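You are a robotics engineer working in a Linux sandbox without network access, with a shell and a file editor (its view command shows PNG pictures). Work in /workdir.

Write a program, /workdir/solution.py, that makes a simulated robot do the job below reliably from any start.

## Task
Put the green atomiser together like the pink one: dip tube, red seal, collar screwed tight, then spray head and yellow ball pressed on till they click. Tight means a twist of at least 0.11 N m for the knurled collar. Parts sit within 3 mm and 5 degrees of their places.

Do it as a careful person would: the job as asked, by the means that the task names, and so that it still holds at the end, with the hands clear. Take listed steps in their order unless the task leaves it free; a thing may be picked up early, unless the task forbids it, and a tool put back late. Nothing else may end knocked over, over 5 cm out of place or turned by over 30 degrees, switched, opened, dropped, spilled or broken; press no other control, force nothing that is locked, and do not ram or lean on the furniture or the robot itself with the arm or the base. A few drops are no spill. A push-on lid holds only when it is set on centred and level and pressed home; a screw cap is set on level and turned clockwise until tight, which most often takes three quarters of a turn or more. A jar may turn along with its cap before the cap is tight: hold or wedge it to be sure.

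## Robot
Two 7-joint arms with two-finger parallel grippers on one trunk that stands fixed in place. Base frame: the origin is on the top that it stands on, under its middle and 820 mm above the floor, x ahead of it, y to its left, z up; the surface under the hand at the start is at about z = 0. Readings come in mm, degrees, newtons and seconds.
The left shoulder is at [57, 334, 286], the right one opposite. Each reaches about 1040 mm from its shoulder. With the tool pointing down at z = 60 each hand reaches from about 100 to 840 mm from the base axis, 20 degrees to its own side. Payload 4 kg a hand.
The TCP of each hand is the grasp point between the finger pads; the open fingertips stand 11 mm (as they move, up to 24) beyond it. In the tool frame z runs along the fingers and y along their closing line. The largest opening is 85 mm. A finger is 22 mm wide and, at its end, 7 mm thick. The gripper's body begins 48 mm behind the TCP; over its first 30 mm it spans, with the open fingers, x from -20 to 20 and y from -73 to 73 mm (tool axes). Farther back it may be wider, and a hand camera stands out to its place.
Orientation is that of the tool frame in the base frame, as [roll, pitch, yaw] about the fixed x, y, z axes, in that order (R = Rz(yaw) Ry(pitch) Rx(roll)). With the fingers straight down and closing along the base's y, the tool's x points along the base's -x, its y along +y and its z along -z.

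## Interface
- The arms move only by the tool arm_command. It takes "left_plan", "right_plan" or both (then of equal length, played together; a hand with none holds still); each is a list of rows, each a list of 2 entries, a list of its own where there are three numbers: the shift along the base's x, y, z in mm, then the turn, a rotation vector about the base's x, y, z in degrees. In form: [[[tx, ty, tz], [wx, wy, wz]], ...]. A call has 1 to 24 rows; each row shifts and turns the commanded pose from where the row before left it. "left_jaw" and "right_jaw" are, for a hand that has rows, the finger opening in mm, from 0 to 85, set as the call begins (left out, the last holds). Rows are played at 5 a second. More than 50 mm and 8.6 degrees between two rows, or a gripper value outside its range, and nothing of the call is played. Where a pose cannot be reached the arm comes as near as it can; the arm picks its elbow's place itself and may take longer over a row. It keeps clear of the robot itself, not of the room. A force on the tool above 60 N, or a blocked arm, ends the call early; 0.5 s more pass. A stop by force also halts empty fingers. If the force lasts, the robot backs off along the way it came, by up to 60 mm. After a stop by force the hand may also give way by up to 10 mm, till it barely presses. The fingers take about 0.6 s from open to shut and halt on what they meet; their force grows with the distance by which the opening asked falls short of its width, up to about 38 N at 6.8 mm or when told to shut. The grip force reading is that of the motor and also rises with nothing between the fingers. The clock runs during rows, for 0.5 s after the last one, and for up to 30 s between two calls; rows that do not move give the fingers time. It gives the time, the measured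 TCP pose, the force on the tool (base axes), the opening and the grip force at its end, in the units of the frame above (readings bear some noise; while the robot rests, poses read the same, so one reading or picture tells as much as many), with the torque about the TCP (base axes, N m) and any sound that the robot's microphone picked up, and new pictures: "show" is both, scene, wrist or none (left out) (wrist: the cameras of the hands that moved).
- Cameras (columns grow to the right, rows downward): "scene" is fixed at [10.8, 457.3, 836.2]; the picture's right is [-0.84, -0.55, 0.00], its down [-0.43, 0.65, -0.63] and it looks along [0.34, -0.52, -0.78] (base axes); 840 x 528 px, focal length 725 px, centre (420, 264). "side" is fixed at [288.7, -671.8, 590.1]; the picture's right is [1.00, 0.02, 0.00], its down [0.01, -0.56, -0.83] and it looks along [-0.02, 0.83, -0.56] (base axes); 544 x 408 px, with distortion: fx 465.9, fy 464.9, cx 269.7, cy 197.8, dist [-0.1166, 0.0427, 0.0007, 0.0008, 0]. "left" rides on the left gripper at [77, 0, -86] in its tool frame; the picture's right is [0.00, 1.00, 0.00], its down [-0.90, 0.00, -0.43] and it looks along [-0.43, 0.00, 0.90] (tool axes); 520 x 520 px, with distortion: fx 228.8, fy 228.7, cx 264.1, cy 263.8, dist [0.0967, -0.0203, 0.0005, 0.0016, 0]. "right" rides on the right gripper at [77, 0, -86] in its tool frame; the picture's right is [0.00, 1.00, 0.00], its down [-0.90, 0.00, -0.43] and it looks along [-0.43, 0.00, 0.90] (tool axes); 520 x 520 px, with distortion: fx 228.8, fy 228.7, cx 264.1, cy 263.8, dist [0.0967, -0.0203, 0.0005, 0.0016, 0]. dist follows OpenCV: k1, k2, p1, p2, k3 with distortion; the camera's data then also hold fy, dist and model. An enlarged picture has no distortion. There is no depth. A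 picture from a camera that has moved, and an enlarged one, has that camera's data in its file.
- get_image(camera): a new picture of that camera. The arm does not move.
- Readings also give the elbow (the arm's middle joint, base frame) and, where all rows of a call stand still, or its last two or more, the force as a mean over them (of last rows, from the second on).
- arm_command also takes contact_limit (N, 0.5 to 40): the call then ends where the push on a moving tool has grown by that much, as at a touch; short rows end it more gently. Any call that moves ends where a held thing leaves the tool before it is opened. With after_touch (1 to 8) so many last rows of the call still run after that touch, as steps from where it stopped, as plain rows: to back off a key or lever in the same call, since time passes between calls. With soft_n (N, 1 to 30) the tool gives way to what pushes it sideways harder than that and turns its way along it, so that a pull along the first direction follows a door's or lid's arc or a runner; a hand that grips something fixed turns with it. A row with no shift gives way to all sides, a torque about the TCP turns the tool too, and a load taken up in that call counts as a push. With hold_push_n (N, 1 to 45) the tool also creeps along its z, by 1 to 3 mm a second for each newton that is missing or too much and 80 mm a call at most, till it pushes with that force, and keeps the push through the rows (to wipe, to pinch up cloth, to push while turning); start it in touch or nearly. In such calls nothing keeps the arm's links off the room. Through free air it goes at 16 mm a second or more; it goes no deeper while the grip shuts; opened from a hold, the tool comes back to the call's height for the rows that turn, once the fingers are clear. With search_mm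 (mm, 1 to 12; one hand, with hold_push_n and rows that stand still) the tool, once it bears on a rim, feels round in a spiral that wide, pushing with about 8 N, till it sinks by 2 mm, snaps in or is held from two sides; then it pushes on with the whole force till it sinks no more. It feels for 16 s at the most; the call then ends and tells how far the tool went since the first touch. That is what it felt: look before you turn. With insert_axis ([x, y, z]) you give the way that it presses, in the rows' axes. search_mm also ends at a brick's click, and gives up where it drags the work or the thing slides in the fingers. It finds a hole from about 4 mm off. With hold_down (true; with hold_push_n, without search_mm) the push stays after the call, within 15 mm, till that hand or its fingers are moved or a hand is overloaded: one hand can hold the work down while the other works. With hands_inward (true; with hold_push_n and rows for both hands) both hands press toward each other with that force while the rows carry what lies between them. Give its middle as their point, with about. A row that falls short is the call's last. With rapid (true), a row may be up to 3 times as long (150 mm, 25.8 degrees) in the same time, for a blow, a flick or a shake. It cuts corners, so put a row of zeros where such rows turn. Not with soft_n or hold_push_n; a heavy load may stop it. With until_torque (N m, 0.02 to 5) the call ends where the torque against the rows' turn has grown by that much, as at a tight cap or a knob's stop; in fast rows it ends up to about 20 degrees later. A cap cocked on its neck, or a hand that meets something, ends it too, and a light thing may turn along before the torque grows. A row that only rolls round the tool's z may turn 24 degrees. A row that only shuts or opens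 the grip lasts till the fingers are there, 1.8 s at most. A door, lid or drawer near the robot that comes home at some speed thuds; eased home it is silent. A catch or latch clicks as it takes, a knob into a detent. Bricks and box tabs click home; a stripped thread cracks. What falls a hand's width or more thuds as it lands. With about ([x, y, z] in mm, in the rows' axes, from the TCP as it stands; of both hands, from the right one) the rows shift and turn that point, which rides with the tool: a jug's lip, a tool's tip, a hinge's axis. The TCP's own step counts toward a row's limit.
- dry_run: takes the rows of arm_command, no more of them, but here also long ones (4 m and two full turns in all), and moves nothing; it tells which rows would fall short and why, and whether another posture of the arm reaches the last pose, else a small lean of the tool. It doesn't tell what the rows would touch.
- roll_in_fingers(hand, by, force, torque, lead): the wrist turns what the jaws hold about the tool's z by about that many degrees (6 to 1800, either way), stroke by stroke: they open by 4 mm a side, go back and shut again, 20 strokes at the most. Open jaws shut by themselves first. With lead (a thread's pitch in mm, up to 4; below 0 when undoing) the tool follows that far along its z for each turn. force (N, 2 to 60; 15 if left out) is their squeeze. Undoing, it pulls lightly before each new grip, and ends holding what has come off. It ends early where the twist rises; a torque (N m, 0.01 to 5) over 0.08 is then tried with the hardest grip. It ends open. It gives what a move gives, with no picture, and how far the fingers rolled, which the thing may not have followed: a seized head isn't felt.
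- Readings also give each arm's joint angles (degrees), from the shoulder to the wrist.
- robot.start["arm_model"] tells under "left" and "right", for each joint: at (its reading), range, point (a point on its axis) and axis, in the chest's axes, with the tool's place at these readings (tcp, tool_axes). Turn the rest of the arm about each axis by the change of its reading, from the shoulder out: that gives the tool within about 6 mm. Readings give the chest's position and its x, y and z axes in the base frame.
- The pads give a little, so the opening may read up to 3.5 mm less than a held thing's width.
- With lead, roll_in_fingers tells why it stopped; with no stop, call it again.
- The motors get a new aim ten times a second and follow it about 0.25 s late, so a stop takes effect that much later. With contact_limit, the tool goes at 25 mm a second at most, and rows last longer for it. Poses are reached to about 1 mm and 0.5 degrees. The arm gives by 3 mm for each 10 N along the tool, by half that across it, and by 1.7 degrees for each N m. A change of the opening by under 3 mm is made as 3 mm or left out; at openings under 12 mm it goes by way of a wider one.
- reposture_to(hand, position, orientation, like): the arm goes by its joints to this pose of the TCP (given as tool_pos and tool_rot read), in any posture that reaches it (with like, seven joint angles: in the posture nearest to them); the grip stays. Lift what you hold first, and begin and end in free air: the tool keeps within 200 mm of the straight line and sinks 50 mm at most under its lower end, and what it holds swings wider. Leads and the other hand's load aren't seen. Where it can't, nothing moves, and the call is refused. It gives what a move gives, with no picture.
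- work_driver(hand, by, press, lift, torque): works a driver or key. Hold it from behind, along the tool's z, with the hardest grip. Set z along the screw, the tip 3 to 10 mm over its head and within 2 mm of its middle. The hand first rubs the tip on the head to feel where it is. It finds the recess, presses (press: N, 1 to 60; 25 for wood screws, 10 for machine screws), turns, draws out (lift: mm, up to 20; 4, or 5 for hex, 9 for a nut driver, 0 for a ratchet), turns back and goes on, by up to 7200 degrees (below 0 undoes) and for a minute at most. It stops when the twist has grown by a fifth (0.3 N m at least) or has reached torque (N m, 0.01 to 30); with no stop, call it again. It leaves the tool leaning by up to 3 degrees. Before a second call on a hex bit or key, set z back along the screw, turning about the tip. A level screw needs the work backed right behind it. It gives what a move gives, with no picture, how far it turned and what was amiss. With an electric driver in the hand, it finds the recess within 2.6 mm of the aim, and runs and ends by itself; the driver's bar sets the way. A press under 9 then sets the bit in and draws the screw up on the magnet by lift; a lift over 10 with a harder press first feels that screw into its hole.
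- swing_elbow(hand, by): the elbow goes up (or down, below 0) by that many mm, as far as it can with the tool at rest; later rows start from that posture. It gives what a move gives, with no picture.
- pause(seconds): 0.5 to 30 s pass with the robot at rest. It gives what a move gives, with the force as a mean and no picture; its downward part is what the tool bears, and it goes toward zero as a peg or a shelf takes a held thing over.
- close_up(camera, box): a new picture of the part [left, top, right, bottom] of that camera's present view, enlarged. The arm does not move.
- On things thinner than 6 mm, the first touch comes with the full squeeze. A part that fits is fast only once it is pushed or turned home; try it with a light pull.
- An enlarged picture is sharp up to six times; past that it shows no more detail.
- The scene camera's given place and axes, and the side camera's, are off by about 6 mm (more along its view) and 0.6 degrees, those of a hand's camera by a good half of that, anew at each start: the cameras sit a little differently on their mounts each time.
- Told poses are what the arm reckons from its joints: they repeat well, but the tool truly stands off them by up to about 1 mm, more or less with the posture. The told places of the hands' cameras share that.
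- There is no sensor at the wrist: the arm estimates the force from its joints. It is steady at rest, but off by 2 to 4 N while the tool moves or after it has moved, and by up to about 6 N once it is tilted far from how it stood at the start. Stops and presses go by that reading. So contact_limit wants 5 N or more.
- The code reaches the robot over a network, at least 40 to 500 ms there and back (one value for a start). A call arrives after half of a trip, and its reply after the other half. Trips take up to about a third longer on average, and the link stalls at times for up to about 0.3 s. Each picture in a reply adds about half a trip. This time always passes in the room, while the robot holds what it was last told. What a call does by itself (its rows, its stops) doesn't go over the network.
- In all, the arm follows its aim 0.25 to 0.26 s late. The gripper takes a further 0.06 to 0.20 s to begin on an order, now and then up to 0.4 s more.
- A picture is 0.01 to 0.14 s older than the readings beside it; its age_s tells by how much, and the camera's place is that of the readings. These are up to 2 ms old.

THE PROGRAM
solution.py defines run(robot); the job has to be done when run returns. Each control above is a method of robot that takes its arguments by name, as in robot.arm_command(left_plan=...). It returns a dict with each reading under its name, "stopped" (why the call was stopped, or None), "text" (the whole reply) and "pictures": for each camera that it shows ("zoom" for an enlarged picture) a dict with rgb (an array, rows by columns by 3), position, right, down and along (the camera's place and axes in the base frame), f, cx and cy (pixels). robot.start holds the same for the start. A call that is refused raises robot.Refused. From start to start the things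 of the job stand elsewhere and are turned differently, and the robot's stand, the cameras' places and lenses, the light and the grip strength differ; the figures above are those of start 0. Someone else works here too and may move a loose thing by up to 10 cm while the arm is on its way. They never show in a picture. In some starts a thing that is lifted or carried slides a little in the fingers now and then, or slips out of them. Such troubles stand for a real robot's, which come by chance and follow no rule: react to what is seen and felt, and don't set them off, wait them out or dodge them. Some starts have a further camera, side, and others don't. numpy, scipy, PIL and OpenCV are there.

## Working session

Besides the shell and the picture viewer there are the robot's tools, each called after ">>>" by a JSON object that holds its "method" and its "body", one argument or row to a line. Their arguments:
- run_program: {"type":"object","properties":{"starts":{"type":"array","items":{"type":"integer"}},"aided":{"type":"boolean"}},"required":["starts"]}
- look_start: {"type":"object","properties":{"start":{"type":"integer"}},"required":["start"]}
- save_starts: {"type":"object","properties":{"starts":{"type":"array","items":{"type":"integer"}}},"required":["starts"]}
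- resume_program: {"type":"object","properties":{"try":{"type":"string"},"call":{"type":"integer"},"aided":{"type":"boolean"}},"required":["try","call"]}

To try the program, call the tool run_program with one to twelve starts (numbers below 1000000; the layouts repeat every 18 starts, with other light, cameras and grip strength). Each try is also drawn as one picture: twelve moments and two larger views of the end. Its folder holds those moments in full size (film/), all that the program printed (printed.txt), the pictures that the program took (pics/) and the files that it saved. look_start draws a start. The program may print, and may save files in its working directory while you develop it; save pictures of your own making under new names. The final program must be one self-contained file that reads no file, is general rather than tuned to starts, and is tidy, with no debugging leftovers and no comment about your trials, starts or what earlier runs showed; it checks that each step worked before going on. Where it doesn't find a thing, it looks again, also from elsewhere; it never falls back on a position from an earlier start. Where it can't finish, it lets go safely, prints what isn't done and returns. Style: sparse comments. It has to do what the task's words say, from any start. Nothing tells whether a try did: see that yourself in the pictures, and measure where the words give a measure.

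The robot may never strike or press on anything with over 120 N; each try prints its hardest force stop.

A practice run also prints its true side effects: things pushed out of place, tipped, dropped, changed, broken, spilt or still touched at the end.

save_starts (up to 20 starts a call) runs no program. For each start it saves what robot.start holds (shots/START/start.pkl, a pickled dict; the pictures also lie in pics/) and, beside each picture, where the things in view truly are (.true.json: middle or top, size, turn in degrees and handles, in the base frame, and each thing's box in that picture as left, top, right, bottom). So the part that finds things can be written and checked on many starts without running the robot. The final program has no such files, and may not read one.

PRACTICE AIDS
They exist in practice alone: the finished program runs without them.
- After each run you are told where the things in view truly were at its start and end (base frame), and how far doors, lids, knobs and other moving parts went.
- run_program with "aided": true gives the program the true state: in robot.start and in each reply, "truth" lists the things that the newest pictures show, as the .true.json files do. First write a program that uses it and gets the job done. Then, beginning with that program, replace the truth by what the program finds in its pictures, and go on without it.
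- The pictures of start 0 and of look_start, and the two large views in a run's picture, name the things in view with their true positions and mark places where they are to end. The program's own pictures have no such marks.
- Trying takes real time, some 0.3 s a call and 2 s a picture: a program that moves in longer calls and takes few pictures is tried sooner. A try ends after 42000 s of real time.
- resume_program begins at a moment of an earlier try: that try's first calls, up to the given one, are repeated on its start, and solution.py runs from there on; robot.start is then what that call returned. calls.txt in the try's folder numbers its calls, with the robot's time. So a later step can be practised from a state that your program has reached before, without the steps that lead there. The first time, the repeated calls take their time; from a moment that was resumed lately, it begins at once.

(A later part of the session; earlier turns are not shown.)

```bash
cd /workdir && wc -l main.py dev2.py && cat main.py
```

```text
  804 main.py
   71 dev2.py
  875 total
"""Puts the green atomiser together: dip tube, seal, collar, spray head, ball.

Parts are spotted by colour with the hand cameras and then measured by fitting their outlines.
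"""
import re
from collections import namedtuple

import cv2
import numpy as np
from scipy.optimize import least_squares
from scipy.spatial.transform import Rotation

UP = np.array([0.0, 0.0, 1.0])
STILL = np.zeros(3)
LEVEL = np.array([1.0, 1.0, 0.0])
TABLE_Z, BOARD_Z, TRAVEL_Z = 0.0, 12.0, 215.0
LOOKOUTS = ((330, 150), (330, -100), (260, 20), (380, -30))
MAX_PUSH = 48.0
SPLAY = 0.25  # a pressing hand gives outward by this share of its give upward
COLLAR_TORQUE = 0.2
RIM, SIDE = 1, 2

Fit = namedtuple("Fit", "at axis support")


class Retry(Exception):
    """The step went wrong in a way that a fresh start on it can mend."""


class Unfinished(Exception):
    """The job cannot go on."""


def turn(vector):
    return Rotation.from_rotvec(vector, degrees=True).as_matrix()


def spin_between(first, second):
    return Rotation.from_matrix(second @ first.T).as_rotvec(degrees=True)


def pointing_down(yaw):
    return turn(UP * yaw) @ np.diag([-1.0, 1.0, -1.0])


def upright_to(axis):
    cross = np.cross(UP, axis)
    sine = np.linalg.norm(cross)
    return np.eye(3) if sine < 1e-9 else turn(cross / sine * np.degrees(np.arctan2(sine, axis[2])))


def lean(axis):
    return np.degrees(np.arccos(np.clip(axis[2], -1, 1)))


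def apart(a, b):
    return float(np.hypot(a[0] - b[0], a[1] - b[1]))


def at_height(point, z):
    return np.array([point[0], point[1], z], float)


def grid(span, step, first=(1, 0, 0), second=(0, 1, 0)):
    ticks = np.arange(-span, span + step / 2, step)
    return (ticks[:, None, None] * np.array(first) + ticks[None, :, None] * np.array(second)).reshape(-1, 3)


def tip_reach(gap):
    """How far the fingertips stand beyond the TCP at this opening."""
    return np.sqrt(57.1 ** 2 - (gap / 2 - 4.9) ** 2) - 32.5


class Shape:
    """A body of revolution: corners (radius, height, which of their edges show)."""

    def __init__(self, corners, roughness=1.0):
        corners = np.array(corners, float)
        self.profile, self.shows, self.roughness = corners[:, :2], corners[:, 2].astype(int), roughness
        self.radius, self.top = self.profile.max(0)
        self.bottom = self.profile[:, 1].min()

    def contains(self, points):
        r, z = np.hypot(points[..., 0], points[..., 1]), points[..., 2]
        inside = np.zeros(r.shape, bool)
        for (r0, z0), (r1, z1) in zip(self.profile, np.roll(self.profile, -1, 0)):
            if z0 != z1:
                inside ^= ((z0 > z) != (z1 > z)) & (r < r0 + (z - z0) * (r1 - r0) / (z1 - z0))
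        return inside

    def outline(self, eye, step):
        """Points and tangents of the edges seen from eye, in the body's frame."""
        rows = []
        bearing, distance = np.arctan2(eye[1], eye[0]), np.hypot(eye[0], eye[1])
        for (r, z), (r1, z1), shows in zip(self.profile, np.roll(self.profile, -1, 0), self.shows):
            if shows & RIM:
                for a in np.linspace(0, 2 * np.pi, max(12, int(2 * np.pi * r / step)), endpoint=False):
                    rows.append((r * np.cos(a), r * np.sin(a), z, -np.sin(a), np.cos(a), 0))
            if shows & SIDE:
                dr, dz = r1 - r, z1 - z
                cosine = (dz * r + dr * (eye[2] - z)) / (dz * distance + 1e-9)
                if abs(cosine) >= 1:
                    continue
                count = max(1, int(np.hypot(dr, dz) / step))
                for a in (bearing + np.arccos(cosine), bearing - np.arccos(cosine)):
                    c, s = np.cos(a), np.sin(a)
                    for t in (np.arange(count) + 0.5) / count:
                        rows.append(((r + t * dr) * c, (r + t * dr) * s, z + t * dz, dr * c, dr * s, dz))
        rows = np.array(rows)
        points, tangents = rows[:, :3], rows[:, 3:]
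        sight = eye - points
        sight /= np.linalg.norm(sight, axis=1, keepdims=True)
        hidden = self.contains(points[:, None] + sight[:, None] * np.arange(0.6, 60, 0.5)[:, None]).any(1)
        tangents /= np.linalg.norm(tangents, axis=1, keepdims=True)
        return points[~hidden], tangents[~hidden]


class Oval(Shape):
    """An ellipsoid on a cylindrical foot."""

    def __init__(self, foot, radius, middle, half_length, roughness):
        arc = [(radius * np.cos(a), middle + half_length * np.sin(a), 0) for a in np.radians(np.linspace(-62, 90, 20))]
        super().__init__([(0, 0, 0), (foot, 0, RIM | SIDE), (foot, arc[0][1], 0)] + arc, roughness)
        self.middle, self.halves = UP * middle, np.array([radius, radius, half_length])

    def outline(self, eye, step):
        points, tangents = super().outline(eye, step)
        eye = (eye - self.middle) / self.halves
        distance = np.linalg.norm(eye)
        first, second = upright_to(eye / distance).T[:2]
        a = np.linspace(0, 2 * np.pi, int(2 * np.pi * self.radius / step), endpoint=False)[:, None]
        circle = eye / distance ** 2 + np.sqrt(1 - distance ** -2) * (np.cos(a) * first + np.sin(a) * second)
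        along = (np.cos(a) * second - np.sin(a) * first) * self.halves
        return (np.vstack([points, circle * self.halves + self.middle]),
                np.vstack([tangents, along / np.linalg.norm(along, axis=1, keepdims=True)]))


PUMP = [(9.5, 0, RIM | SIDE), (9.5, 2, RIM), (6, 2, SIDE), (6, 16.5, SIDE), (5, 18, RIM), (3, 18, SIDE),
        (3, 26.3, SIDE), (2.1, 27.8, RIM), (0, 27.8, 0)]
NOZZLE, NOZZLE_Z = Shape([(0, 9, 0), (2.75, 9, SIDE), (2.75, 14, SIDE), (1.5, 17, RIM), (0, 17, 0)]), 14.0

# patch: colour, height, inner and outer radius by which it is spotted; rests: heights at which it may wait;
# seat: its height when fitted; entry: it has found its way in once this low; width, tips: how it is gripped;
# shoulder: height and jaw opening for a push from above; crown: height and width of the top of one that snaps on;
# whole: its shape with what shows only in the hand.
Part = namedtuple("Part", "name shape patch rests seat entry width tips shoulder crown whole",
                  defaults=(0, 0, 0, None, None, None))

BOTTLE = Part("bottle", Shape([(10.5, -9, 0), (10.5, 0, RIM), (6.95, 0, RIM), (5.45, -1.5, RIM), (5.45, -9, 0)]),
              ("green", 55, 0, 28), rests=(86,), seat=86)
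TUBE = Part("dip tube", Shape([(0, 0, 0)] + PUMP), ("white", 74, 0, 8), rests=(70,), seat=86, entry=88,
            width=12, tips=4, whole=Shape([(0, -56, 0), (2, -56, RIM | SIDE), (2, 0, 0)] + PUMP))
SEAL = Part("seal", Shape([(6.55, 0, 0), (9.8, 0, RIM | SIDE), (9.8, 4, RIM), (6.55, 4, RIM)]),
            ("red", 27, 6, 10), rests=(24, BOARD_Z, TABLE_Z), seat=88, entry=103.4, width=19.7, tips=-0.3,
            shoulder=(4, 14))
COLLAR = Part("collar", Shape([(6.75, 0, 0), (15.05, 0, RIM | SIDE), (15.05, 17, RIM), (6.75, 17, RIM)]),
              ("yellow", 25, 7, 15), rests=(BOARD_Z, TABLE_Z), seat=77.2, entry=84.8, width=30, tips=3)
HEAD = Part("spray head", Shape([(0, 0, 0), (8.97, 0, RIM | SIDE), (8.97, 17, RIM | SIDE), (6.97, 19, RIM),
                                 (3, 19, SIDE), (3, 26, SIDE), (2, 27.5, RIM), (0, 27.5, 0)]),
            ("yellow", 26, 0, 9), rests=(BOARD_Z, TABLE_Z), seat=104, entry=112.4, width=18, tips=2,
            shoulder=(19, 10), crown=(25, 6))
BALL = Part("ball", Oval(6.9, 16.5, 28.5, 20.1, roughness=2.5), ("yellow", 40, 0, 16), rests=(BOARD_Z, TABLE_Z),
            seat=123.4, entry=128, width=31, tips=19, shoulder=(46.5, 14), crown=(28.5, 31))
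STEPS = (TUBE, SEAL, COLLAR, HEAD, BALL)


def colours(rgb):
    logs = np.log(rgb.astype(np.float32) + 4)
    warm, gold = logs[..., 0] - logs[..., 1], logs[..., 1] - logs[..., 2]
    lit = rgb.max(-1) > 35
    return {"green": lit & (warm < -0.2) & (gold > 0.2),
            "red": lit * np.clip((warm - 0.25) / 0.35, 0, 1) * (warm > gold) * (gold > 0.1),
            "yellow": lit & (warm > 0.05) & (gold > warm + 0.33),
            "white": (rgb.max(-1) > 70) & (np.abs(warm) < 0.22) & (np.abs(gold) < 0.36),
            "wood": np.clip(gold, 0, 0.45) * (warm < 0.33) * (gold < 0.8)}


def ring_mean(mask, inner, outer):
    ticks = np.arange(-int(outer), int(outer) + 1)
    radius = np.hypot(*np.meshgrid(ticks, ticks))
    kernel = ((radius >= inner) & (radius <= outer)).astype(np.float32)
    return cv2.filter2D(mask.astype(np.float32), -1, kernel / kernel.sum(), borderType=cv2.BORDER_CONSTANT)


class View:
    """An undistorted picture with the camera's corrected pose."""

    def __init__(self, picture, tool_at, tool_axes, mount):
        self.rgb = picture["rgb"]
        self.focal = picture["f"]
        self.centre = np.array([picture["cx"], picture["cy"]]) - 0.5
        self.tool_at, self.tool_axes = tool_at, tool_axes
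        self.told_eye = np.array(picture["position"], float)
        self.told_axes = Rotation.from_matrix(
            np.column_stack([picture["right"], picture["down"], picture["along"]])).as_matrix()
        self.correct(mount)
        self.prepare()

    def correct(self, mount):
        self.eye = self.told_eye + self.tool_axes @ mount[:3]
        self.axes = turn(self.tool_axes @ mount[3:]) @ self.told_axes

    def prepare(self):
        self.tones = cv2.GaussianBlur(np.sqrt(self.rgb.astype(np.float32) + 8) * 16, (0, 0), 0.8)
        gx = cv2.Sobel(self.tones, cv2.CV_32F, 1, 0) / 8
        gy = cv2.Sobel(self.tones, cv2.CV_32F, 0, 1) / 8
        xx, xy, yy = (cv2.GaussianBlur((a * b).sum(2), (0, 0), 1.2) for a, b in ((gx, gx), (gx, gy), (gy, gy)))
        self.directions = np.dstack([xx - yy, 2 * xy]) / (xx + yy + 16)[..., None]

    def project(self, points):
        local = (points - self.eye) @ self.axes
        return self.centre + self.focal * local[..., :2] / local[..., 2:]

    def in_line(self, point, z):
        """The point at height z that shows where this one does."""
        return self.eye + (point - self.eye) * (z - self.eye[2]) / (point[2] - self.eye[2])

    def spot(self, part):
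        """Places on the bench that have the part's colour and size, with their scores."""
        colour, z, inner, outer = part.patch
        xs, ys = np.meshgrid(np.arange(90.0, 490), np.arange(-400.0, 430))
        points = np.dstack([xs, ys, np.full_like(xs, z)])
        masks = colours(cv2.remap(self.rgb, self.project(points).astype(np.float32), None, cv2.INTER_LINEAR))
        score = ring_mean(masks[colour], inner, outer)
        if colour == "white":
            centre, block, beyond = (ring_mean(masks["wood"], *band) for band in ((0, 8), (11, 18), (26, 45)))
            score *= 8 * (block - np.maximum(centre, beyond))
        else:
            score -= ring_mean(masks[colour], 1.1 * outer + 2, 1.1 * outer + 8)
            if inner:
                score -= 0.3 * ring_mean(masks[colour], 0, inner - 2)
        score *= 0.3 + 0.7 * ring_mean(masks["white"], outer + 15, outer + 30)
        found = []
        while len(found) < 4 and score.max() > 0.15:
            best = np.unravel_index(score.argmax(), score.shape)
            found.append((float(score[best]), points[best]))
            score[np.hypot(xs - xs[best], ys - ys[best]) < 25] = 0
        return found

    def outline(self, shape, at, axis, step, keep=None):
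        frame = upright_to(axis)
        points, tangents = shape.outline((self.eye - at) @ frame, step)
        points, tangents = points @ frame.T + at, tangents @ frame.T
        kept = slice(None) if keep is None else keep(points)
        return points[kept], tangents[kept]

    def normals(self, points, tangents):
        pixels = self.project(points)
        along = self.project(points + 0.1 * tangents) - pixels
        along /= np.linalg.norm(along, axis=-1, keepdims=True) + 1e-12
        return pixels, np.stack([-along[..., 1], along[..., 0]], -1)

    def edges(self, points, tangents, reach):
        """The strongest edge near each outline point: its pixel, normal and weight."""
        pixels, normals = self.normals(points, tangents)
        steps = np.arange(-reach - 1, reach + 1.01, 0.5)
        along = normals[:, ::-1] * [1, -1]
        tones = 0
        for shift in (-2, 0, 2):
            samples = (pixels + shift * along)[:, None] + normals[:, None] * steps[:, None]
            tones = tones + cv2.remap(self.tones, samples.astype(np.float32), None, cv2.INTER_LINEAR,
                                      borderMode=cv2.BORDER_REPLICATE) / 3
        slope = np.linalg.norm(tones[:, 2:] - tones[:, :-2], axis=2)
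        before, middle, after, steps = slope[:, :-2], slope[:, 1:-1], slope[:, 2:], steps[2:-2]
        merit = np.sqrt(middle) * np.exp(-(steps / reach) ** 2) * ((middle >= after) & (middle > before))
        best = np.arange(len(pixels)), merit.argmax(1)
        bend = np.minimum(before[best] - 2 * middle[best] + after[best], -1e-6)
        offset = steps[best[1]] + 0.25 * (before[best] - after[best]) / bend
        framed = ((pixels > 3) & (pixels < np.array(self.rgb.shape[1::-1]) - 4)).all(1)
        weight = np.clip((middle[best] - 2) / 5, 0, 1) * (merit[best] > 0) * framed
        return pixels + normals * np.where(weight > 0, offset, 0)[:, None], normals, weight

    def search(self, shape, guess, offsets, axis=UP, keep=None):
        """The score and place, among guess plus offsets, where the picture's edges run best along the outline."""
        points, tangents = self.outline(shape, guess, axis, 1.0, keep)
        normals = self.normals(points, tangents)[1]
        wanted = np.column_stack([normals[:, 0] ** 2 - normals[:, 1] ** 2, 2 * normals[:, 0] * normals[:, 1]])
        field = self.directions if shape.roughness == 1 else cv2.GaussianBlur(self.directions, (0, 0), shape.roughness)
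        scores = []
        for batch in np.array_split(offsets, len(offsets) // 4000 + 1):
            samples = self.project(points + batch[:, None]).astype(np.float32)
            scores.append((cv2.remap(field, samples, None, cv2.INTER_LINEAR) * wanted).sum(2).mean(1))
        scores = np.concatenate(scores)
        return float(scores.max()), guess + offsets[scores.argmax()]

    def refine(self, shape, at, axis=UP, height=None, z_slack=0.1, lean_slack=0.1, keep=None):
        """Fits the body's pose; height and axis are expected within their slacks."""
        height = at[2] if height is None else height
        frame = upright_to(axis)
        pose = np.r_[at, 0.0, 0.0]
        for reach in np.array([6, 4, 3, 2, 2]) * shape.roughness:
            tilt = frame @ turn([pose[3], pose[4], 0])
            points, tangents = self.outline(shape, pose[:3], tilt[:, 2], 0.7, keep)
            found, normals, weight = self.edges(points, tangents, reach)
            local = (points - pose[:3]) @ tilt

            def misses(q):
                moved = local @ (frame @ turn([q[3], q[4], 0])).T + q[:3]
                return ((self.project(moved) - found) * normals).sum(1)

            for _ in range(3):
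                trust = 0.3 / shape.roughness * weight / np.sqrt(1 + (misses(pose) * 4 / reach) ** 2)
< truncated lines 307-501 >
... """Looks at the bare neck from several sides to find both it and the camera's true mount."""
        def misses(q):
            rows = [q[:3] / 4, q[3:6] / 0.35, [(q[8] - BOTTLE.seat) / 0.1]]
            for view, points, found, normals, weight in sights:
                view.correct(q[:6])
                rows.append(0.15 * weight * ((view.project(points + q[6:]) - found) * normals).sum(1))
            return np.concatenate(rows)

        shape, sights, mount = BOTTLE.shape, [], self.mount
        for yaw, distance in ((0, None), (-10, 125), (60, 125), (130, 125), (60, 200)):
            if distance:
                axes = pointing_down(self.sign * yaw)
                self.move(neck - axes @ (self.lens_at + distance * self.lens_axes[:, 2]), axes)
            span = 10 if distance else 28
            view = self.look(neck, span + 20)
            fit = view.refine(shape, view.search(shape, neck, grid(span, 0.3))[1], z_slack=10)
            points, tangents = view.outline(shape, fit.at, UP, 1.0)
            sights.append((view, points - fit.at, *view.edges(points, tangents, 2)))
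            best = least_squares(misses, np.r_[self.mount, neck if distance else fit.at], loss="soft_l1")
            if fit.support < 0.6 or np.mean(np.abs(best.fun)) > 0.3:
                self.mount = mount
                return None
            self.mount, neck = best.x[:6], best.x[6:]
        return neck

    def past_fingers(self, points):
        """Which points the hand's camera sees without a finger in front of or right beside them."""
        local, lens = (points - self.at) @ self.axes, self.lens_at + self.mount[:3]
        beyond = local[:, 2] - tip_reach(self.gap)
        crossing = local[:, 0] + (lens[0] - local[:, 0]) * beyond / (local[:, 2] - lens[2])
        return (np.abs(local[:, 1]) < self.gap / 2 - 0.7) | ((beyond > 0) & (crossing > 11.5))

    def check_load(self):
        """Measures anew how the held part sits in the fingers."""
        shape = self.load.whole or self.load.shape
        guess, axis = self.load_at, self.axes @ self.hold.axis
        view = self.look(guess + axis * (shape.top + shape.bottom / 2) / 2, 38)
        offsets = grid(8, 0.3, self.axes[:, 0], self.axes[:, 2])
        tilts = np.outer((0, -3, 3, -7, 7, -12, 12, -18, 18), self.axes[:, 1])
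        fit = view.leaning(shape, guess, offsets, tilts, axis, guess[2], self.past_fingers)
        if fit.support > 0.45:
            self.hold = Fit((fit.at - self.at) @ self.axes, fit.axis @ self.axes, fit.support)

    def bring(self, goal, **options):
        """Moves the held part to goal, setting it upright if it leans in the fingers."""
        axes, axis = self.aim_axes, self.aim_axes @ self.hold.axis
        if lean(axis) > (1.2 if self.load.whole else 3):
            axes = upright_to(axis).T @ axes
        return self.move(goal - axes @ self.hold.at, axes, **options)

    def press(self, lowest):
        """Pushes straight down in small steps, and eases off again; tells whether something clicked."""
        line, start, steer, clicked = self.at, self.aim, STILL, False
        inward = (self.shoulder - line) * LEVEL / apart(self.shoulder, line)
        while not clicked and self.push < MAX_PUSH and self.at[2] > lowest and self.at[2] - self.aim[2] < 32:
            steer = 0.5 * steer + 0.75 * (line - self.at) * LEVEL
            z = self.aim[2] - 2
            reply = self.move(at_height(start + steer + inward * SPLAY * (self.at[2] - z), z))
            clicked = bool(re.search(r"heard:.*(snap|click)", reply["text"]))
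            if reply["stopped"]:
                break
        reply = self.move(at_height(start, self.at[2]))
        return clicked or bool(re.search(r"heard:.*(snap|click)", reply["text"]))

    def release(self):
        part, self.load = self.load, None
        self.set_jaw(part.width + 14)


class Job:
    def __init__(self, robot):
        state = dict(robot.start)
        self.arms = [Arm(robot, side, state) for side in ("left", "right")]
        self.overviews, self.emptied, self.stack = [], [], [BOTTLE]
        self.centre = self.taken_from = None

    def use(self, arm):
        for other in self.arms:
            if other is not arm:
                other.park()
        self.arm = arm

    def survey(self, lookouts):
        self.overviews, self.emptied = [], []
        for lookout in lookouts:
            self.arm.travel(lookout, z=270, jaw=None if self.arm.load else 85)
            self.overviews.append(self.arm.look(at_height(lookout, 30) - [30, 0, 0], 260))

    def sightings(self, part):
        """Likely places of the part: from the pictures so far, then from fresh ones taken elsewhere."""
        for lookouts, count in (((), 1), (LOOKOUTS[:2], 3), (LOOKOUTS[2:], 4)):
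            if lookouts:
                self.survey(lookouts)
            places = []
            for _, place in sorted((entry for view in self.overviews for entry in view.spot(part)),
                                   key=lambda entry: -entry[0]):
                fitted = part.name != BOTTLE.name and apart(place, self.centre) < 45
                if not fitted and all(apart(place, other) > 22 for other in places + self.emptied):
                    places.append(place)
            yield from places[:count]

    def find(self, part, either_hand=True):
        """Brings a hand over the part; gives its place and the picture that shows it."""
        for place in self.sightings(part):
            if either_hand:
                self.use(min(self.arms, key=lambda arm: abs(apart(place, arm.shoulder) - 480)))
            if self.arm.travel(place):
                guess = at_height(place, part.rests[0])
                view = self.arm.look(guess + UP * part.shape.top / 2, 50)
                fit = view.standing(part.shape, guess, 25, part.rests)
                if fit.support > 0.5:
                    return fit.at, view
        raise Unfinished(f"the {part.name} was not found")

    def prepare(self):
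        for arm in self.arms:
            arm.unwind()
        self.survey(LOOKOUTS[:2])
        for arm in self.arms:
            self.use(arm)
            self.calibrate()

    def calibrate(self):
        for place in self.sightings(BOTTLE):
            if self.arm.travel(place):
                self.centre = self.arm.calibrate(at_height(place, BOTTLE.seat))
                if self.centre is not None:
                    return
        raise Unfinished("the bottle was not found")

    def sight_stack(self):
        """Stands over the bottle and measures where its topmost part is."""
        arm, last = self.arm, self.stack[-1]
        guess = at_height(self.centre, last.seat)
        fit = arm.look(guess + UP * last.shape.top / 2, 32).standing(last.shape, guess, 5, (last.seat,))
        self.centre = fit.at
        if fit.support < 0.4:
            self.centre = self.find(BOTTLE._replace(shape=last.shape, rests=(last.seat,)), either_hand=False)[0]
        return self.centre

    def pick(self, part):
        at, view = self.find(part)
        arm = self.arm
        yaws = [view.nozzle_bearing(at) - 180] if part is HEAD else arm.yaws(at)
        arm.set_jaw(part.width + 14)
        yaw = next((yaw for yaw in yaws if arm.reaches(at + UP * (part.tips + tip_reach(part.width)), yaw)), None)
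        if yaw is None:
            raise Unfinished(f"the {part.name} is out of reach")
        arm.travel(at, yaw)
        arm.move(at + UP * (part.shape.top + 34))
        fit = arm.look(at + UP * part.shape.top / 2, 32).standing(part.shape, at, 6, part.rests)
        if fit.support < 0.45:
            raise Retry(f"the {part.name} is no longer where it was")
        grip = fit.at + UP * (part.tips + tip_reach(part.width))
        arm.align(STILL, grip, 0.5)
        arm.descend(arm.at[2] - grip[2], step=5)
        if arm.at[2] > grip[2] + 2.5:
            raise Retry(f"the fingers met something beside the {part.name}")
        arm.set_jaw(0)
        if abs(arm.gap - part.width) > 3:
            arm.set_jaw(part.width + 14)
            raise Retry(f"the fingers did not close on the {part.name}")
        arm.load, arm.hold = part, Fit(((fit.at - arm.at) @ arm.axes) * [1, 0, 1], UP @ arm.axes, 1.0)
        self.taken_from = fit.at
        self.emptied.append(fit.at)
        arm.rise(20 - (part.whole or part.shape).bottom, step=10)
        return yaw if part is HEAD else None

    def set_on(self, part, yaw):
        """Lowers the held part onto the bottle until it has found its way in."""
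        arm = self.arm
        clear = max(done.seat + done.shape.top for done in self.stack) + 5 - (part.whole or part.shape).bottom
        for nudge in (0, 0, 1.5, -1.5):
            arm.travel(self.centre, yaw)
            goal = self.sight_stack() + nudge * arm.axes[:, 0]
            arm.bring(at_height(goal, clear + 8))
            arm.check_load()
            arm.bring(at_height(goal, clear))
            arm.align(arm.hold.at, goal, 0.4)
            arm.descend(arm.load_at[2] - part.seat + 2)
            if arm.load_at[2] < part.entry:
                return
            arm.rise(clear - arm.load_at[2], step=10)
        raise Unfinished(f"the {part.name} would not go on")

    def inspect(self, part):
        """Lifts the open hand off the part on the bottle and measures how that sits."""
        arm, shape = self.arm, part.shape
        seat = at_height(self.centre, part.seat)
        arm.move(at_height(arm.aim, max(part.entry + shape.top, 114) + 34), step=15)
        view = arm.look(seat + UP * (shape.top + part.entry - part.seat) / 2, 36)
        heights = np.arange(-2, part.entry - part.seat + 3, 0.4)
        offsets = (grid(1.2, 0.4)[:, None] + heights[:, None] * UP).reshape(-1, 3)
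        fit = view.leaning(shape, seat, offsets, grid(3, 3))
        if fit.support < 0.35:
            raise Retry(f"the {part.name} is not on the bottle")
        return fit, view

    def drop_in(self, part):
        self.arm.release()
        if self.inspect(part)[0].at[2] > part.seat + 2:
            raise Unfinished(f"the {part.name} is not all the way in")

    def press_on(self, part):
        """Presses the part home in the grip or, if it slides there, with the fingertips from above."""
        arm = self.arm
        beyond = 2.5 if part.crown else 0.6
        clicked = arm.press(arm.at[2] - arm.load_at[2] + part.seat - beyond)
        arm.release()
        shoulder, jaw = part.shoulder
        reach = shoulder + tip_reach(jaw)
        for pushes_left in (2, 1, 0):
            fit, view = self.inspect(part)
            if fit.at[2] < part.seat + 2 * part.shape.roughness and (clicked or not part.crown):
                return self.straighten(part, fit, view) if part.crown else None
            if pushes_left:
                middle = fit.at + fit.axis * shoulder
                arm.move(at_height(middle, arm.aim[2]), pointing_down(arm.yaw))
                arm.align(STILL, middle, 0.5)
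                arm.descend(arm.at[2] - fit.at[2] - reach - 3.5)
                arm.set_jaw(jaw)
                clicked |= arm.press(part.seat + reach - 3)
                arm.rise(2, jaw=part.width + 14)
        raise Unfinished(f"the {part.name} did not go home")

    def straighten(self, part, fit, view):
        """A snapped-on part may lean; pinching its crown brings that back over the collar."""
        arm, (height, width) = self.arm, part.crown
        for pinches_left in range(4, -1, -1):
            self.centre = view.standing(COLLAR.shape, at_height(self.centre, COLLAR.seat), 3, [COLLAR.seat]).at
            miss = (view.in_line(fit.at + fit.axis * height, part.seat + height) - self.centre) * LEVEL
            if np.linalg.norm(miss) < (1.0 if pinches_left > 1 else 1.8):
                return
            if pinches_left:
                least = arm.sign * arm.bearing(self.centre) + 12
                yaw = arm.sign * (least + (arm.sign * np.degrees(np.arctan2(miss[1], miss[0])) + 90 - least) % 180)
                goal = at_height(self.centre - 0.2 * miss, part.seat + height - 4 + tip_reach(width))
                arm.move(at_height(goal, arm.aim[2]), pointing_down(yaw), jaw=width + 20)
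                arm.descend(arm.at[2] - goal[2], step=5)
                arm.align(STILL, goal, 0.4)
                arm.set_jaw(0)
                arm.set_jaw(part.width + 14)
                fit, view = self.inspect(part)
        raise Unfinished(f"the {part.name} leans")

    def screw_down(self, part):
        arm = self.arm
        yaw, pivot = arm.yaw, arm.axes @ arm.hold.at
        arm.play([(STILL, STILL)] * 3, hold_push_n=6)
        arm.play([(STILL, -15 * UP)] * 8, hold_push_n=6, about=pivot.tolist())
        grip = arm.load_at[2] + part.tips + tip_reach(part.width)
        arm.aim = arm.at - UP * arm.push / 3
        arm.release()
        arm.move(at_height(self.centre, grip), pointing_down(arm.yaw))
        stalls = 0
        for _ in range(8):
            reply = arm.call("roll_in_fingers", hand=arm.side, by=500, force=20, torque=COLLAR_TORQUE, lead=2)
            stalled = "torque" in (reply["stopped"] or "")
            stalls = stalls + 1 if stalled and reply["fingers rolled"] < 15 else int(stalled)
            if stalls == 2:
                break
        arm.aim, arm.aim_axes = arm.at, arm.axes
        arm.rise(45)
        arm.roll_to(yaw)
        if stalls < 2 or self.inspect(part)[0].at[2] > part.seat + 1.5:
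            raise Unfinished(f"the {part.name} is not tight")

    def fit(self, part):
        self.set_on(part, self.pick(part))
        fasten = self.screw_down if part is COLLAR else self.press_on if part.shoulder else self.drop_in
        fasten(part)
        self.stack.append(part)

    def persist(self, step, *arguments):
        for _ in range(4):
            try:
                return step(*arguments)
            except Retry as trouble:
                print(f"{trouble}; trying again")
                self.overviews = []
        raise Unfinished("too many tries")

    def finish(self):
        """Puts back whatever is still held and takes the hands clear."""
        arm = self.arm
        try:
            if arm.load:
                arm.travel(self.taken_from)
                arm.bring(self.taken_from + UP * (20 - (arm.load.whole or arm.load.shape).bottom))
                arm.descend(arm.load_at[2] - self.taken_from[2] + 2)
                arm.release()
        except Retry as trouble:
            print(trouble)
        arm.move(at_height(arm.aim, max(arm.aim[2], arm.ceiling(arm.aim))))
        arm.park()


def run(robot):
    job = Job(robot)
    try:
        job.prepare()
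        for part in STEPS:
            job.persist(job.fit, part)
        print("The atomiser is put together.")
    except (Unfinished, robot.Refused) as trouble:
        print(f"Stopped: {trouble}. Not done: {', '.join(part.name for part in STEPS[len(job.stack) - 1:])}.")
    job.finish()
```

```bash
cd /workdir && cat dev2.py && cat explib.py && cat lg2.py && cat sm.py && cat lg.sh
```

```text
import pickle, builtins
np.set_printoptions(precision=2, suppress=True, linewidth=170)
_log = open('log.txt', 'w')
def log(*a): builtins.print(*a, file=_log); _log.flush()
def print(*a): builtins.print(*a); log('>>>', *a)
_n = [0, 0]
def truth(o):
    t = o['truth']; t = t['things'] if isinstance(t, dict) else t
    return {x['name']: x for x in t}
def short(o):
    if 'truth' not in o: return ''
    return '; '.join(f"{k[-6:]} {[int(c) for c in t['centre']]} y{t.get('yaw'):.0f} t{t.get('tilt')}" for k, t in truth(o).items() if k in ('dip tube', 'neck seal', 'knurled collar', 'spray head', 'squeeze ball', 'green atomiser bottle'))
_call = Arm.call
def call(self, control, **a):
    o = _call(self, control, **a); h = self.side; _n[1] += 1
    extra = [l[:150] for l in o['text'].split('\n') if not l.startswith(('left_', 'right_', 't:', 'chest', 'truth', 'left joints allow', 'right joints allow', 'stopped'))]
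    opts = {k.replace(h + '_', '').replace('contact_limit', 'cl'): v for k, v in a.items() if not k.endswith('_plan') and k not in ('hand', 'about', 'like', 'position', 'orientation')}
    r = o[h + '_tool_rot']; tilt = f' tilt{(r[0] % 360 - 180):.1f},{r[1]:.1f}' if max(abs(r[0] % 360 - 180), abs(r[1])) > 0.8 else ''
    stop = (o['stopped'] or '')
    log(f"#{_n[1]} {o['t']:.0f}s", h[0], '' if control == 'arm_command' else control[:4], opts or '', o[h+'_tool_pos'], f'y{self.yaw:.0f}{tilt}', 'F', [round(x) for x in o[h+'_force']], 'gap', o[h+'_finger_gap'], 'TOUCH' if 'changed by as much' in stop else stop[:200], extra or '', '  J', [round(x) for x in o[h+'_joint angles']], [round(x) for x in o[h+'_elbow']])
    return o
Arm.call = call
_look = Arm.look
def look(self, point, radius):
    rb = self.robot
    class Spy:
        def close_up(s, **k):
            o = rb.close_up(**k)
            if 'truth' in o: log('   T', short(o))
            return o
    self.robot = Spy()
    try: v = _look(self, point, radius)
    finally: self.robot = rb
    _n[0] += 1; _n[1] += 1; v.n = _n[0]
    pickle.dump({k: x for k, x in v.__dict__.items() if k not in ('tones', 'directions')} | dict(gap=self.gap, point=point, side=self.side), open(f'view{v.n:03d}.pkl', 'wb'))
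    cv2.imwrite(f'fit{v.n:03d}.jpg', v.rgb[..., ::-1])
    return v
Arm.look = look
_refine = View.refine
def refine(self, shape, at, *a, **k):
    f = _refine(self, shape, at, *a, **k)
    name = ([p.name for p in (BOTTLE,) + STEPS if shape in (p.shape, p.whole)] + ['?'])[0]
    log(f'   fit v{getattr(self, "n", 0)} {name}', f.at, 'tool', (f.at - self.tool_at) @ self.tool_axes, f'lean {np.degrees(f.axis @ self.tool_axes if k.get("keep") else f.axis)[:2].round(1)} sup {f.support:.2f}', 'HELD' if k.get('keep') else f"zs{k.get('z_slack', 0)}")
    im = self.rgb[..., ::-1].copy()
    for u in self.project(self.outline(shape, f.at, f.axis, 1.2, k.get('keep'))[0]):
        cv2.circle(im, tuple(np.round(u * 8).astype(int).tolist()), 6, (255, 0, 0), -1, cv2.LINE_AA, 3)
    cv2.putText(im, f'{getattr(self, "n", 0)} {f.support:.2f}', (5, 25), 0, .9, (255, 255, 0), 2)
    cv2.imwrite(f'fit{getattr(self, "n", 0):03d}.jpg', im)
    return f
View.refine = refine
_spot = View.spot
def spot(self, part):
    r = _spot(self, part); log(f'   spot v{self.n} {part.name}', [(round(s, 2), int(p[0]), int(p[1])) for s, p in r]); return r
View.spot = spot
_cal = Arm.calibrate
def cal(self, neck):
    r = _cal(self, neck); log('   MOUNT', self.side, self.mount.round(3).tolist(), r); return r
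Arm.calibrate = cal
for _m in ('pick', 'set_on', 'drop_in', 'press_on', 'screw_down', 'straighten'):
    def _wrap(f, m):
        def g(self, part, *a):
            log('==', m, part.name, *a[:1] if m == 'set_on' else ()); return f(self, part, *a)
        return g
    setattr(Job, _m, _wrap(getattr(Job, _m), _m))

_reaches = Arm.reaches
def reaches(self, point, yaw):
    r = _reaches(self, point, yaw); _n[1] += 1; log('   dry', yaw, r); return r
Arm.reaches = reaches

def boot(robot):
    st = dict(robot.pause(seconds=0.5)); st['pictures'] = {}
    for h in ('left', 'right'):
        st['pictures'][h] = robot.get_image(camera=h)['pictures'][h]
    class Rb:
        def __getattr__(s, k): return st if k == 'start' else getattr(robot, k)
    return Rb()
NAMES = ('dip tube', 'neck seal', 'knurled collar', 'spray head', 'squeeze ball', 'green atomiser bottle')
def tr(o, names=NAMES[3:]):
    log('   T', '; '.join(f"{k[-4:]} {[int(c) for c in t['centre']]} y{t['yaw']:.0f} t{t['tilt']}" for k, t in truth(o).items() if k in names))
def see(arm, names=NAMES[3:]):
    tr(arm.robot.get_image(camera=arm.side), names)
def zoom(robot, cam, p, r, name):
    pic = robot.get_image(camera=cam)['pictures'][cam]
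    d = np.array(p) - pic['position']; z = d @ pic['along']
    u = pic['cx'] + pic['f'] * (d @ pic['right']) / z; v = pic['cy'] + pic['f'] * (d @ pic['down']) / z; h = pic['f'] * r / z
    o = robot.close_up(camera=cam, box=[int(u - h), int(v - h), int(u + h), int(v + h)])
    cv2.imwrite(name, o['pictures']['zoom']['rgb'][..., ::-1]); tr(o)
def job43(robot):
    job = Job(boot(robot)); L, R = job.arms
    L.mount = np.array([-0.751,-1.71,-0.593,-0.02,-0.074,0.014]); R.mount = np.array([-0.941,-0.808,-1.81,-0.125,-0.078,-0.068])
    job.centre = np.array([290.47, -102.56, 86])
    return job, L, R
import sys,glob,re
# compact: fits, headers, notable lines
for a in sys.argv[1:]:
  for d in sorted(glob.glob(f'runs/{a}')):
    print('#####',d)
    n=0; last=''
    for l in open(d+'/log.txt'):
        l=re.sub(r'  J \[.*','',l.rstrip()); l=re.sub(r' +',' ',l).replace(', ',',').replace('[ ','[').replace("'",'')
        if l.startswith('#'):
            if re.search(r'TOUCH|heard|jaw: 0|reach|roll|stop|left the|slip',l):
                if n>1: print(f'  ..{n}')
                n=0; print(l[:170])
            else: n+=1
        elif 'spot' in l or 'zs15' in l or 'dry' in l and 'True' in l or ('bottle' in l and 'zs5' in l): pass
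        else:
            if n>3: print(f'  ..{n}')
            n=0
            if 'fit' in l and 'HELD' not in l: l=re.sub(r'tool .* sup','sup',l) if 'zs0' in l else re.sub(r'tool .* lean','lean',l)
            print(l)
import sys,glob,re
# one summary per run
for a in sys.argv[1:]:
  for d in sorted(glob.glob(f'runs/{a}')):
    L=open(d+'/log.txt').read().split('\n')
    calls=[l for l in L if l.startswith('#')]
    print('##',d[5:],calls[-1].split()[:2] if calls else '')
    out=[]; cur=''
    for l in L:
        if l.startswith('=='): out.append('\n  '+l.split()[2][:4]+':' if l.startswith('== pick') else ' '+l.split()[1][:5])
        elif l.startswith('>>>'): out.append(' <'+l[4:]+'>')
        elif 'MOUNT' in l: out.append(' M'+str([round(float(x),1) for x in re.findall(r'-?[\d.]+',l)[:3]]).replace(' ','')+('FAIL' if 'None' in l else ''))
        elif 'fit v' in l and 'zs15' not in l and 'zs10' not in l:
            sup=re.search(r'sup ([\d.]+)',l).group(1)[1:]; nums=[[float(x) for x in g.split()] for g in re.findall(r'\[([^\]]*)\]',l)]
            if 'HELD' in l: out.append(f' H({nums[1][0]:.1f},{nums[1][1]:.1f},{nums[1][2]:.1f} l{nums[2][0]:.0f},{nums[2][1]:.0f} {sup})')
            elif 'zs2.5' in l: out.append(f' z{nums[0][2]:.1f} l{nums[2][0]:.0f},{nums[2][1]:.0f} {sup}')
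            else: out.append(' '+sup)
        elif 'dry' in l and 'False' in l: out.append(' dryX')
        elif l.startswith('#'):
            F=re.search(r'F \[[^\]]*, (-?\d+)\]',l).group(1); z=re.search(r'(-?[\d.]+) *\] y',l).group(1)
            if 'heard' in l: out.append(' '+re.search(r'heard: ([^\']*)',l).group(1)+'@'+F)
            if 'TOUCH' in l: out.append(f' T{z}')
            elif 'roll' in l: out.append(' r'+re.search(r'rolled: (-?\d+)',l).group(1)+('!' if 'torque asked' in l else ''))
            elif 'reach' in l: out.append(' REACH')
            else:
                m=re.search(r'gap [\d.]+ (\S.*?)   J',l)
                if m and 'heard' not in l and m.group(1).strip(): out.append(' {'+m.group(1)[:90]+'}')
            if "'jaw': 0.0" in l: out.append(' '+l.split()[2]+'g'+re.search(r'gap ([\d.]+)',l).group(1))
    print(''.join(out))
    T=[l for l in L if l.startswith('   T')]
    if T: print(T[-1].replace(', ',','))
#!/bin/bash
# lg.sh NNN [j]
if [ "$2" = j ]; then cat runs/$1*/log.txt; else sed -E 's/  J \[.*//' runs/$1*/log.txt; fi | sed -E "s/, /,/g; s/  +/ /g; s/\[ /[/g; s/'//g"
```

```bash
cd /workdir && sed -n 305,503p main.py
```

```text
                                    (q[:2] - at[:2]) / 10],
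                    pose, method="lm", max_nfev=30).x
        support = float(np.mean((np.abs(misses(pose)) < 1.2 * shape.roughness) * weight))
        return Fit(pose[:3], (frame @ turn([pose[3], pose[4], 0]))[:, 2], support)

    def standing(self, shape, guess, span, heights):
        """Fits an upright body within span of guess, at whichever of the heights suits it."""
        at = self.search(shape, guess, grid(span, 0.25 + span / 100))[1]
        if len(heights) > 1:
            at = self.refine(shape, at, z_slack=15).at
            at = self.in_line(at, min(heights, key=lambda height: abs(height - at[2])))
        return self.refine(shape, at)

    def leaning(self, shape, guess, offsets, tilts, axis=UP, height=None, keep=None):
        """Fits a body that may be shifted by any of the offsets and turned by about any of the tilts."""
        tries = []
        for tilt in tilts:
            score, at = self.search(shape, guess, offsets, turn(tilt) @ axis, keep)
            tries.append((score - 0.004 * np.linalg.norm(tilt), at, turn(tilt) @ axis))
        _, at, axis = max(tries, key=lambda entry: entry[0])
        return self.refine(shape, at, axis, height, z_slack=2.5, lean_slack=2.5, keep=keep)

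    def nozzle_bearing(self, head_at):
        def score(bearing):
            return self.search(NOZZLE, head_at + UP * NOZZLE_Z, STILL[None], turn(UP * bearing)[:, 0])[0]

        rough = max(range(0, 360, 3), key=score)
        near = np.arange(rough - 5, rough + 6)
        scores = np.array([score(bearing) for bearing in near])
        return float(np.average(near, weights=np.maximum(scores - scores.max() + 0.15, 0)))


class Arm:
    def __init__(self, robot, side, state):
        self.robot, self.side, self.state = robot, side, state
        self.sign = 1 if side == "left" else -1
        self.shoulder = np.array([60.0, 335.0 * self.sign, 286.0])
        self.rest = np.array([330.0, 540.0 * self.sign, 270.0])
        self.mount = np.zeros(6)
        self.load = self.hold = None
        self.lens = state["pictures"][side]
        self.lens_at = (self.lens["position"] - self.at) @ self.axes
        self.lens_axes = self.axes.T @ np.column_stack([self.lens[k] for k in ("right", "down", "along")])
        self.aim, self.aim_axes = self.at, self.axes

    def reading(self, name):
        return self.state[f"{self.side}_{name}"]

    @property
    def at(self):
        return np.array(self.reading("tool_pos"), float)

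    @property
    def axes(self):
        return Rotation.from_euler("xyz", self.reading("tool_rot"), degrees=True).as_matrix()

    @property
    def push(self):
        return float(self.reading("force")[2])

    @property
    def gap(self):
        return float(self.reading("finger_gap"))

    @property
    def load_at(self):
        return self.at + self.axes @ self.hold.at

    @property
    def yaw(self):
        """The hand's yaw, counted on past a half turn as its last joint has gone."""
        rough = self.bearing(self.at) - self.sign * (self.reading("joint angles")[6] - 176)
        return rough + (self.reading("tool_rot")[2] - rough) % 360 - 180

    def bearing(self, point):
        return np.degrees(np.arctan2(point[1] - self.shoulder[1], point[0] - self.shoulder[0]))

    def yaws(self, point):
        """Yaws that keep the last joint off its stop; first the plain ones with the camera clear of the other arm."""
        def cost(yaw):
            camera = at_height(point, 0) + pointing_down(yaw) @ self.lens_at
            return abs(yaw) + 5 * max(0, 150 - apart(camera, self.shoulder * [1, -1, 1]))

        least = self.sign * self.bearing(point) + 12
        return sorted((self.sign * yaw for yaw in range(-90, 200, 10) if yaw >= least), key=cost)

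    def reaches(self, point, yaw):
        """Whether the hand could turn to yaw and go straight down to point."""
        shift = point - self.aim
        rows = [[(shift * LEVEL).tolist(), [0, 0, float(yaw - self.yaw)]], [(shift * UP).tolist(), [0, 0, 0]]]
        return "fall short" not in self.robot.dry_run(**{f"{self.side}_plan": rows})["text"]

    def call(self, control, **arguments):
        reply = getattr(self.robot, control)(**arguments)
        self.state.update(reply)
        return reply

    def play(self, rows, jaw=None, **options):
        """Plays (shift, spin) rows and tracks the commanded pose, which the readings only scatter around."""
        if jaw is not None:
            options[f"{self.side}_jaw"] = float(jaw)
        plan = [[np.round(shift, 3).tolist(), np.round(spin, 3).tolist()] for shift, spin in rows]
        reply = self.call("arm_command", **{f"{self.side}_plan": plan}, **options)
        for shift, spin in rows:
            self.aim, self.aim_axes = self.aim + shift, turn(spin) @ self.aim_axes
        if reply["stopped"]:
            self.aim[2] = self.at[2]
        if reply["stopped"] or abs(self.push) < 7:
            self.resync()
        if self.load and self.gap < self.load.width - 5:
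            name, self.load = self.load.name, None
            raise Retry(f"the {name} slipped out of the fingers")
        return reply

    def resync(self):
        if np.linalg.norm(self.aim - self.at) > 3.5:
            self.aim = self.at
        if np.linalg.norm(spin_between(self.aim_axes, self.axes)) > 2:
            self.aim_axes = self.axes

    def move(self, at, axes=None, step=40.0, **options):
        shift = np.asarray(at, float) - self.aim
        spin = STILL if axes is None else spin_between(self.aim_axes, axes)
        count = int(max(1, np.ceil(np.linalg.norm(shift) / step), np.ceil(np.linalg.norm(spin) / 8)))
        for done in range(0, count, 24):
            reply = self.play([(shift / count, spin / count)] * min(24, count - done), **options)
            if reply["stopped"]:
                break
        return reply

    def rise(self, by, step=20.0, **options):
        return self.move(self.aim + UP * by, step=step, **options)

    def descend(self, by, step=3.0):
        return self.rise(-by, step, contact_limit=7)

    def set_jaw(self, opening):
        self.play([(STILL, STILL)], jaw=opening)

    def roll_to(self, yaw):
        by = yaw - self.yaw
        count = int(abs(by) // 20 + 1)
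        self.play([(STILL, UP * by / count)] * count)

    def align(self, offset, goal, within):
        """Hops until the tool point at offset stands over goal; plain small shifts would be swallowed."""
        for gain in (0.7, 0.5, 0.4, 0.3, 0.3, 0.3):
            miss = (goal - self.at - self.axes @ offset) * LEVEL
            if np.linalg.norm(miss) < within:
                break
            self.play([(gain * miss + 4 * UP, STILL), (-4 * UP, STILL)])

    def ceiling(self, point):
        return min(TRAVEL_Z, np.sqrt(max(715 ** 2 - apart(point, self.shoulder) ** 2, 150 ** 2)) - 23)

    def travel(self, point, yaw=None, z=None, **options):
        """Goes up, then across to stand over point."""
        if self.aim[2] < self.ceiling(self.aim) - 2:
            self.move(at_height(self.aim, self.ceiling(self.aim)))
        yaw = self.yaws(point)[0] if yaw is None else yaw
        if abs(yaw - self.yaw) > 170:
            self.roll_to((yaw + self.yaw) / 2)
        goal = at_height(point, z or self.ceiling(point))
        self.move(goal, pointing_down(yaw), **options)
        return np.linalg.norm(self.at - goal) < 8

    def park(self):
        if apart(self.at, self.rest) > 20:
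            self.travel(self.rest, self.sign * 70, self.rest[2])

    def unwind(self):
        """Draws back from the wall and goes to rest with the elbow upright and no joint wound up."""
        self.move([self.rest[0], self.at[1], max(self.at[2], 290)])
        bearing = self.sign * self.bearing(self.rest)
        self.call("reposture_to", hand=self.side, position=self.rest.tolist(), orientation=[180, 0, -110 * self.sign],
                  like=[-bearing, 8, 0, 106, 0, 66, 110 + bearing])
        self.aim, self.aim_axes = self.at, self.axes

    def look(self, point, radius):
        """A close picture of what lies within radius of point."""
        local = ((point - self.at) @ self.axes - self.lens_at - self.mount[:3]) @ self.lens_axes
        flat = local[:2] / local[2]
        k1, k2 = self.lens.get("dist", np.zeros(5))[:2]
        flat *= 1 + k1 * (flat @ flat) + k2 * (flat @ flat) ** 2
        centre = np.array([self.lens["cx"], self.lens["cy"]]) + self.lens["f"] * flat
        size = np.array(self.lens["rgb"].shape[1::-1])
        half = int(np.clip(self.lens["f"] * radius / local[2], size[0] / 12 + 1, size.min() / 2))
        u, v = np.clip(centre, half, size - half).astype(int).tolist()
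        reply = self.robot.close_up(camera=self.side, box=[u - half, v - half, u + half, v + half])
        return View(reply["pictures"]["zoom"], self.at, self.axes, self.mount)

    def calibrate(self, neck):
        """Looks at the bare neck from several sides to find both it and the camera's true mount."""
        def misses(q):
            rows = [q[:3] / 4, q[3:6] / 0.35, [(q[8] - BOTTLE.seat) / 0.1]]
            for view, points, found, normals, weight in sights:
                view.correct(q[:6])
                rows.append(0.15 * weight * ((view.project(points + q[6:]) - found) * normals).sum(1))
            return np.concatenate(rows)
```

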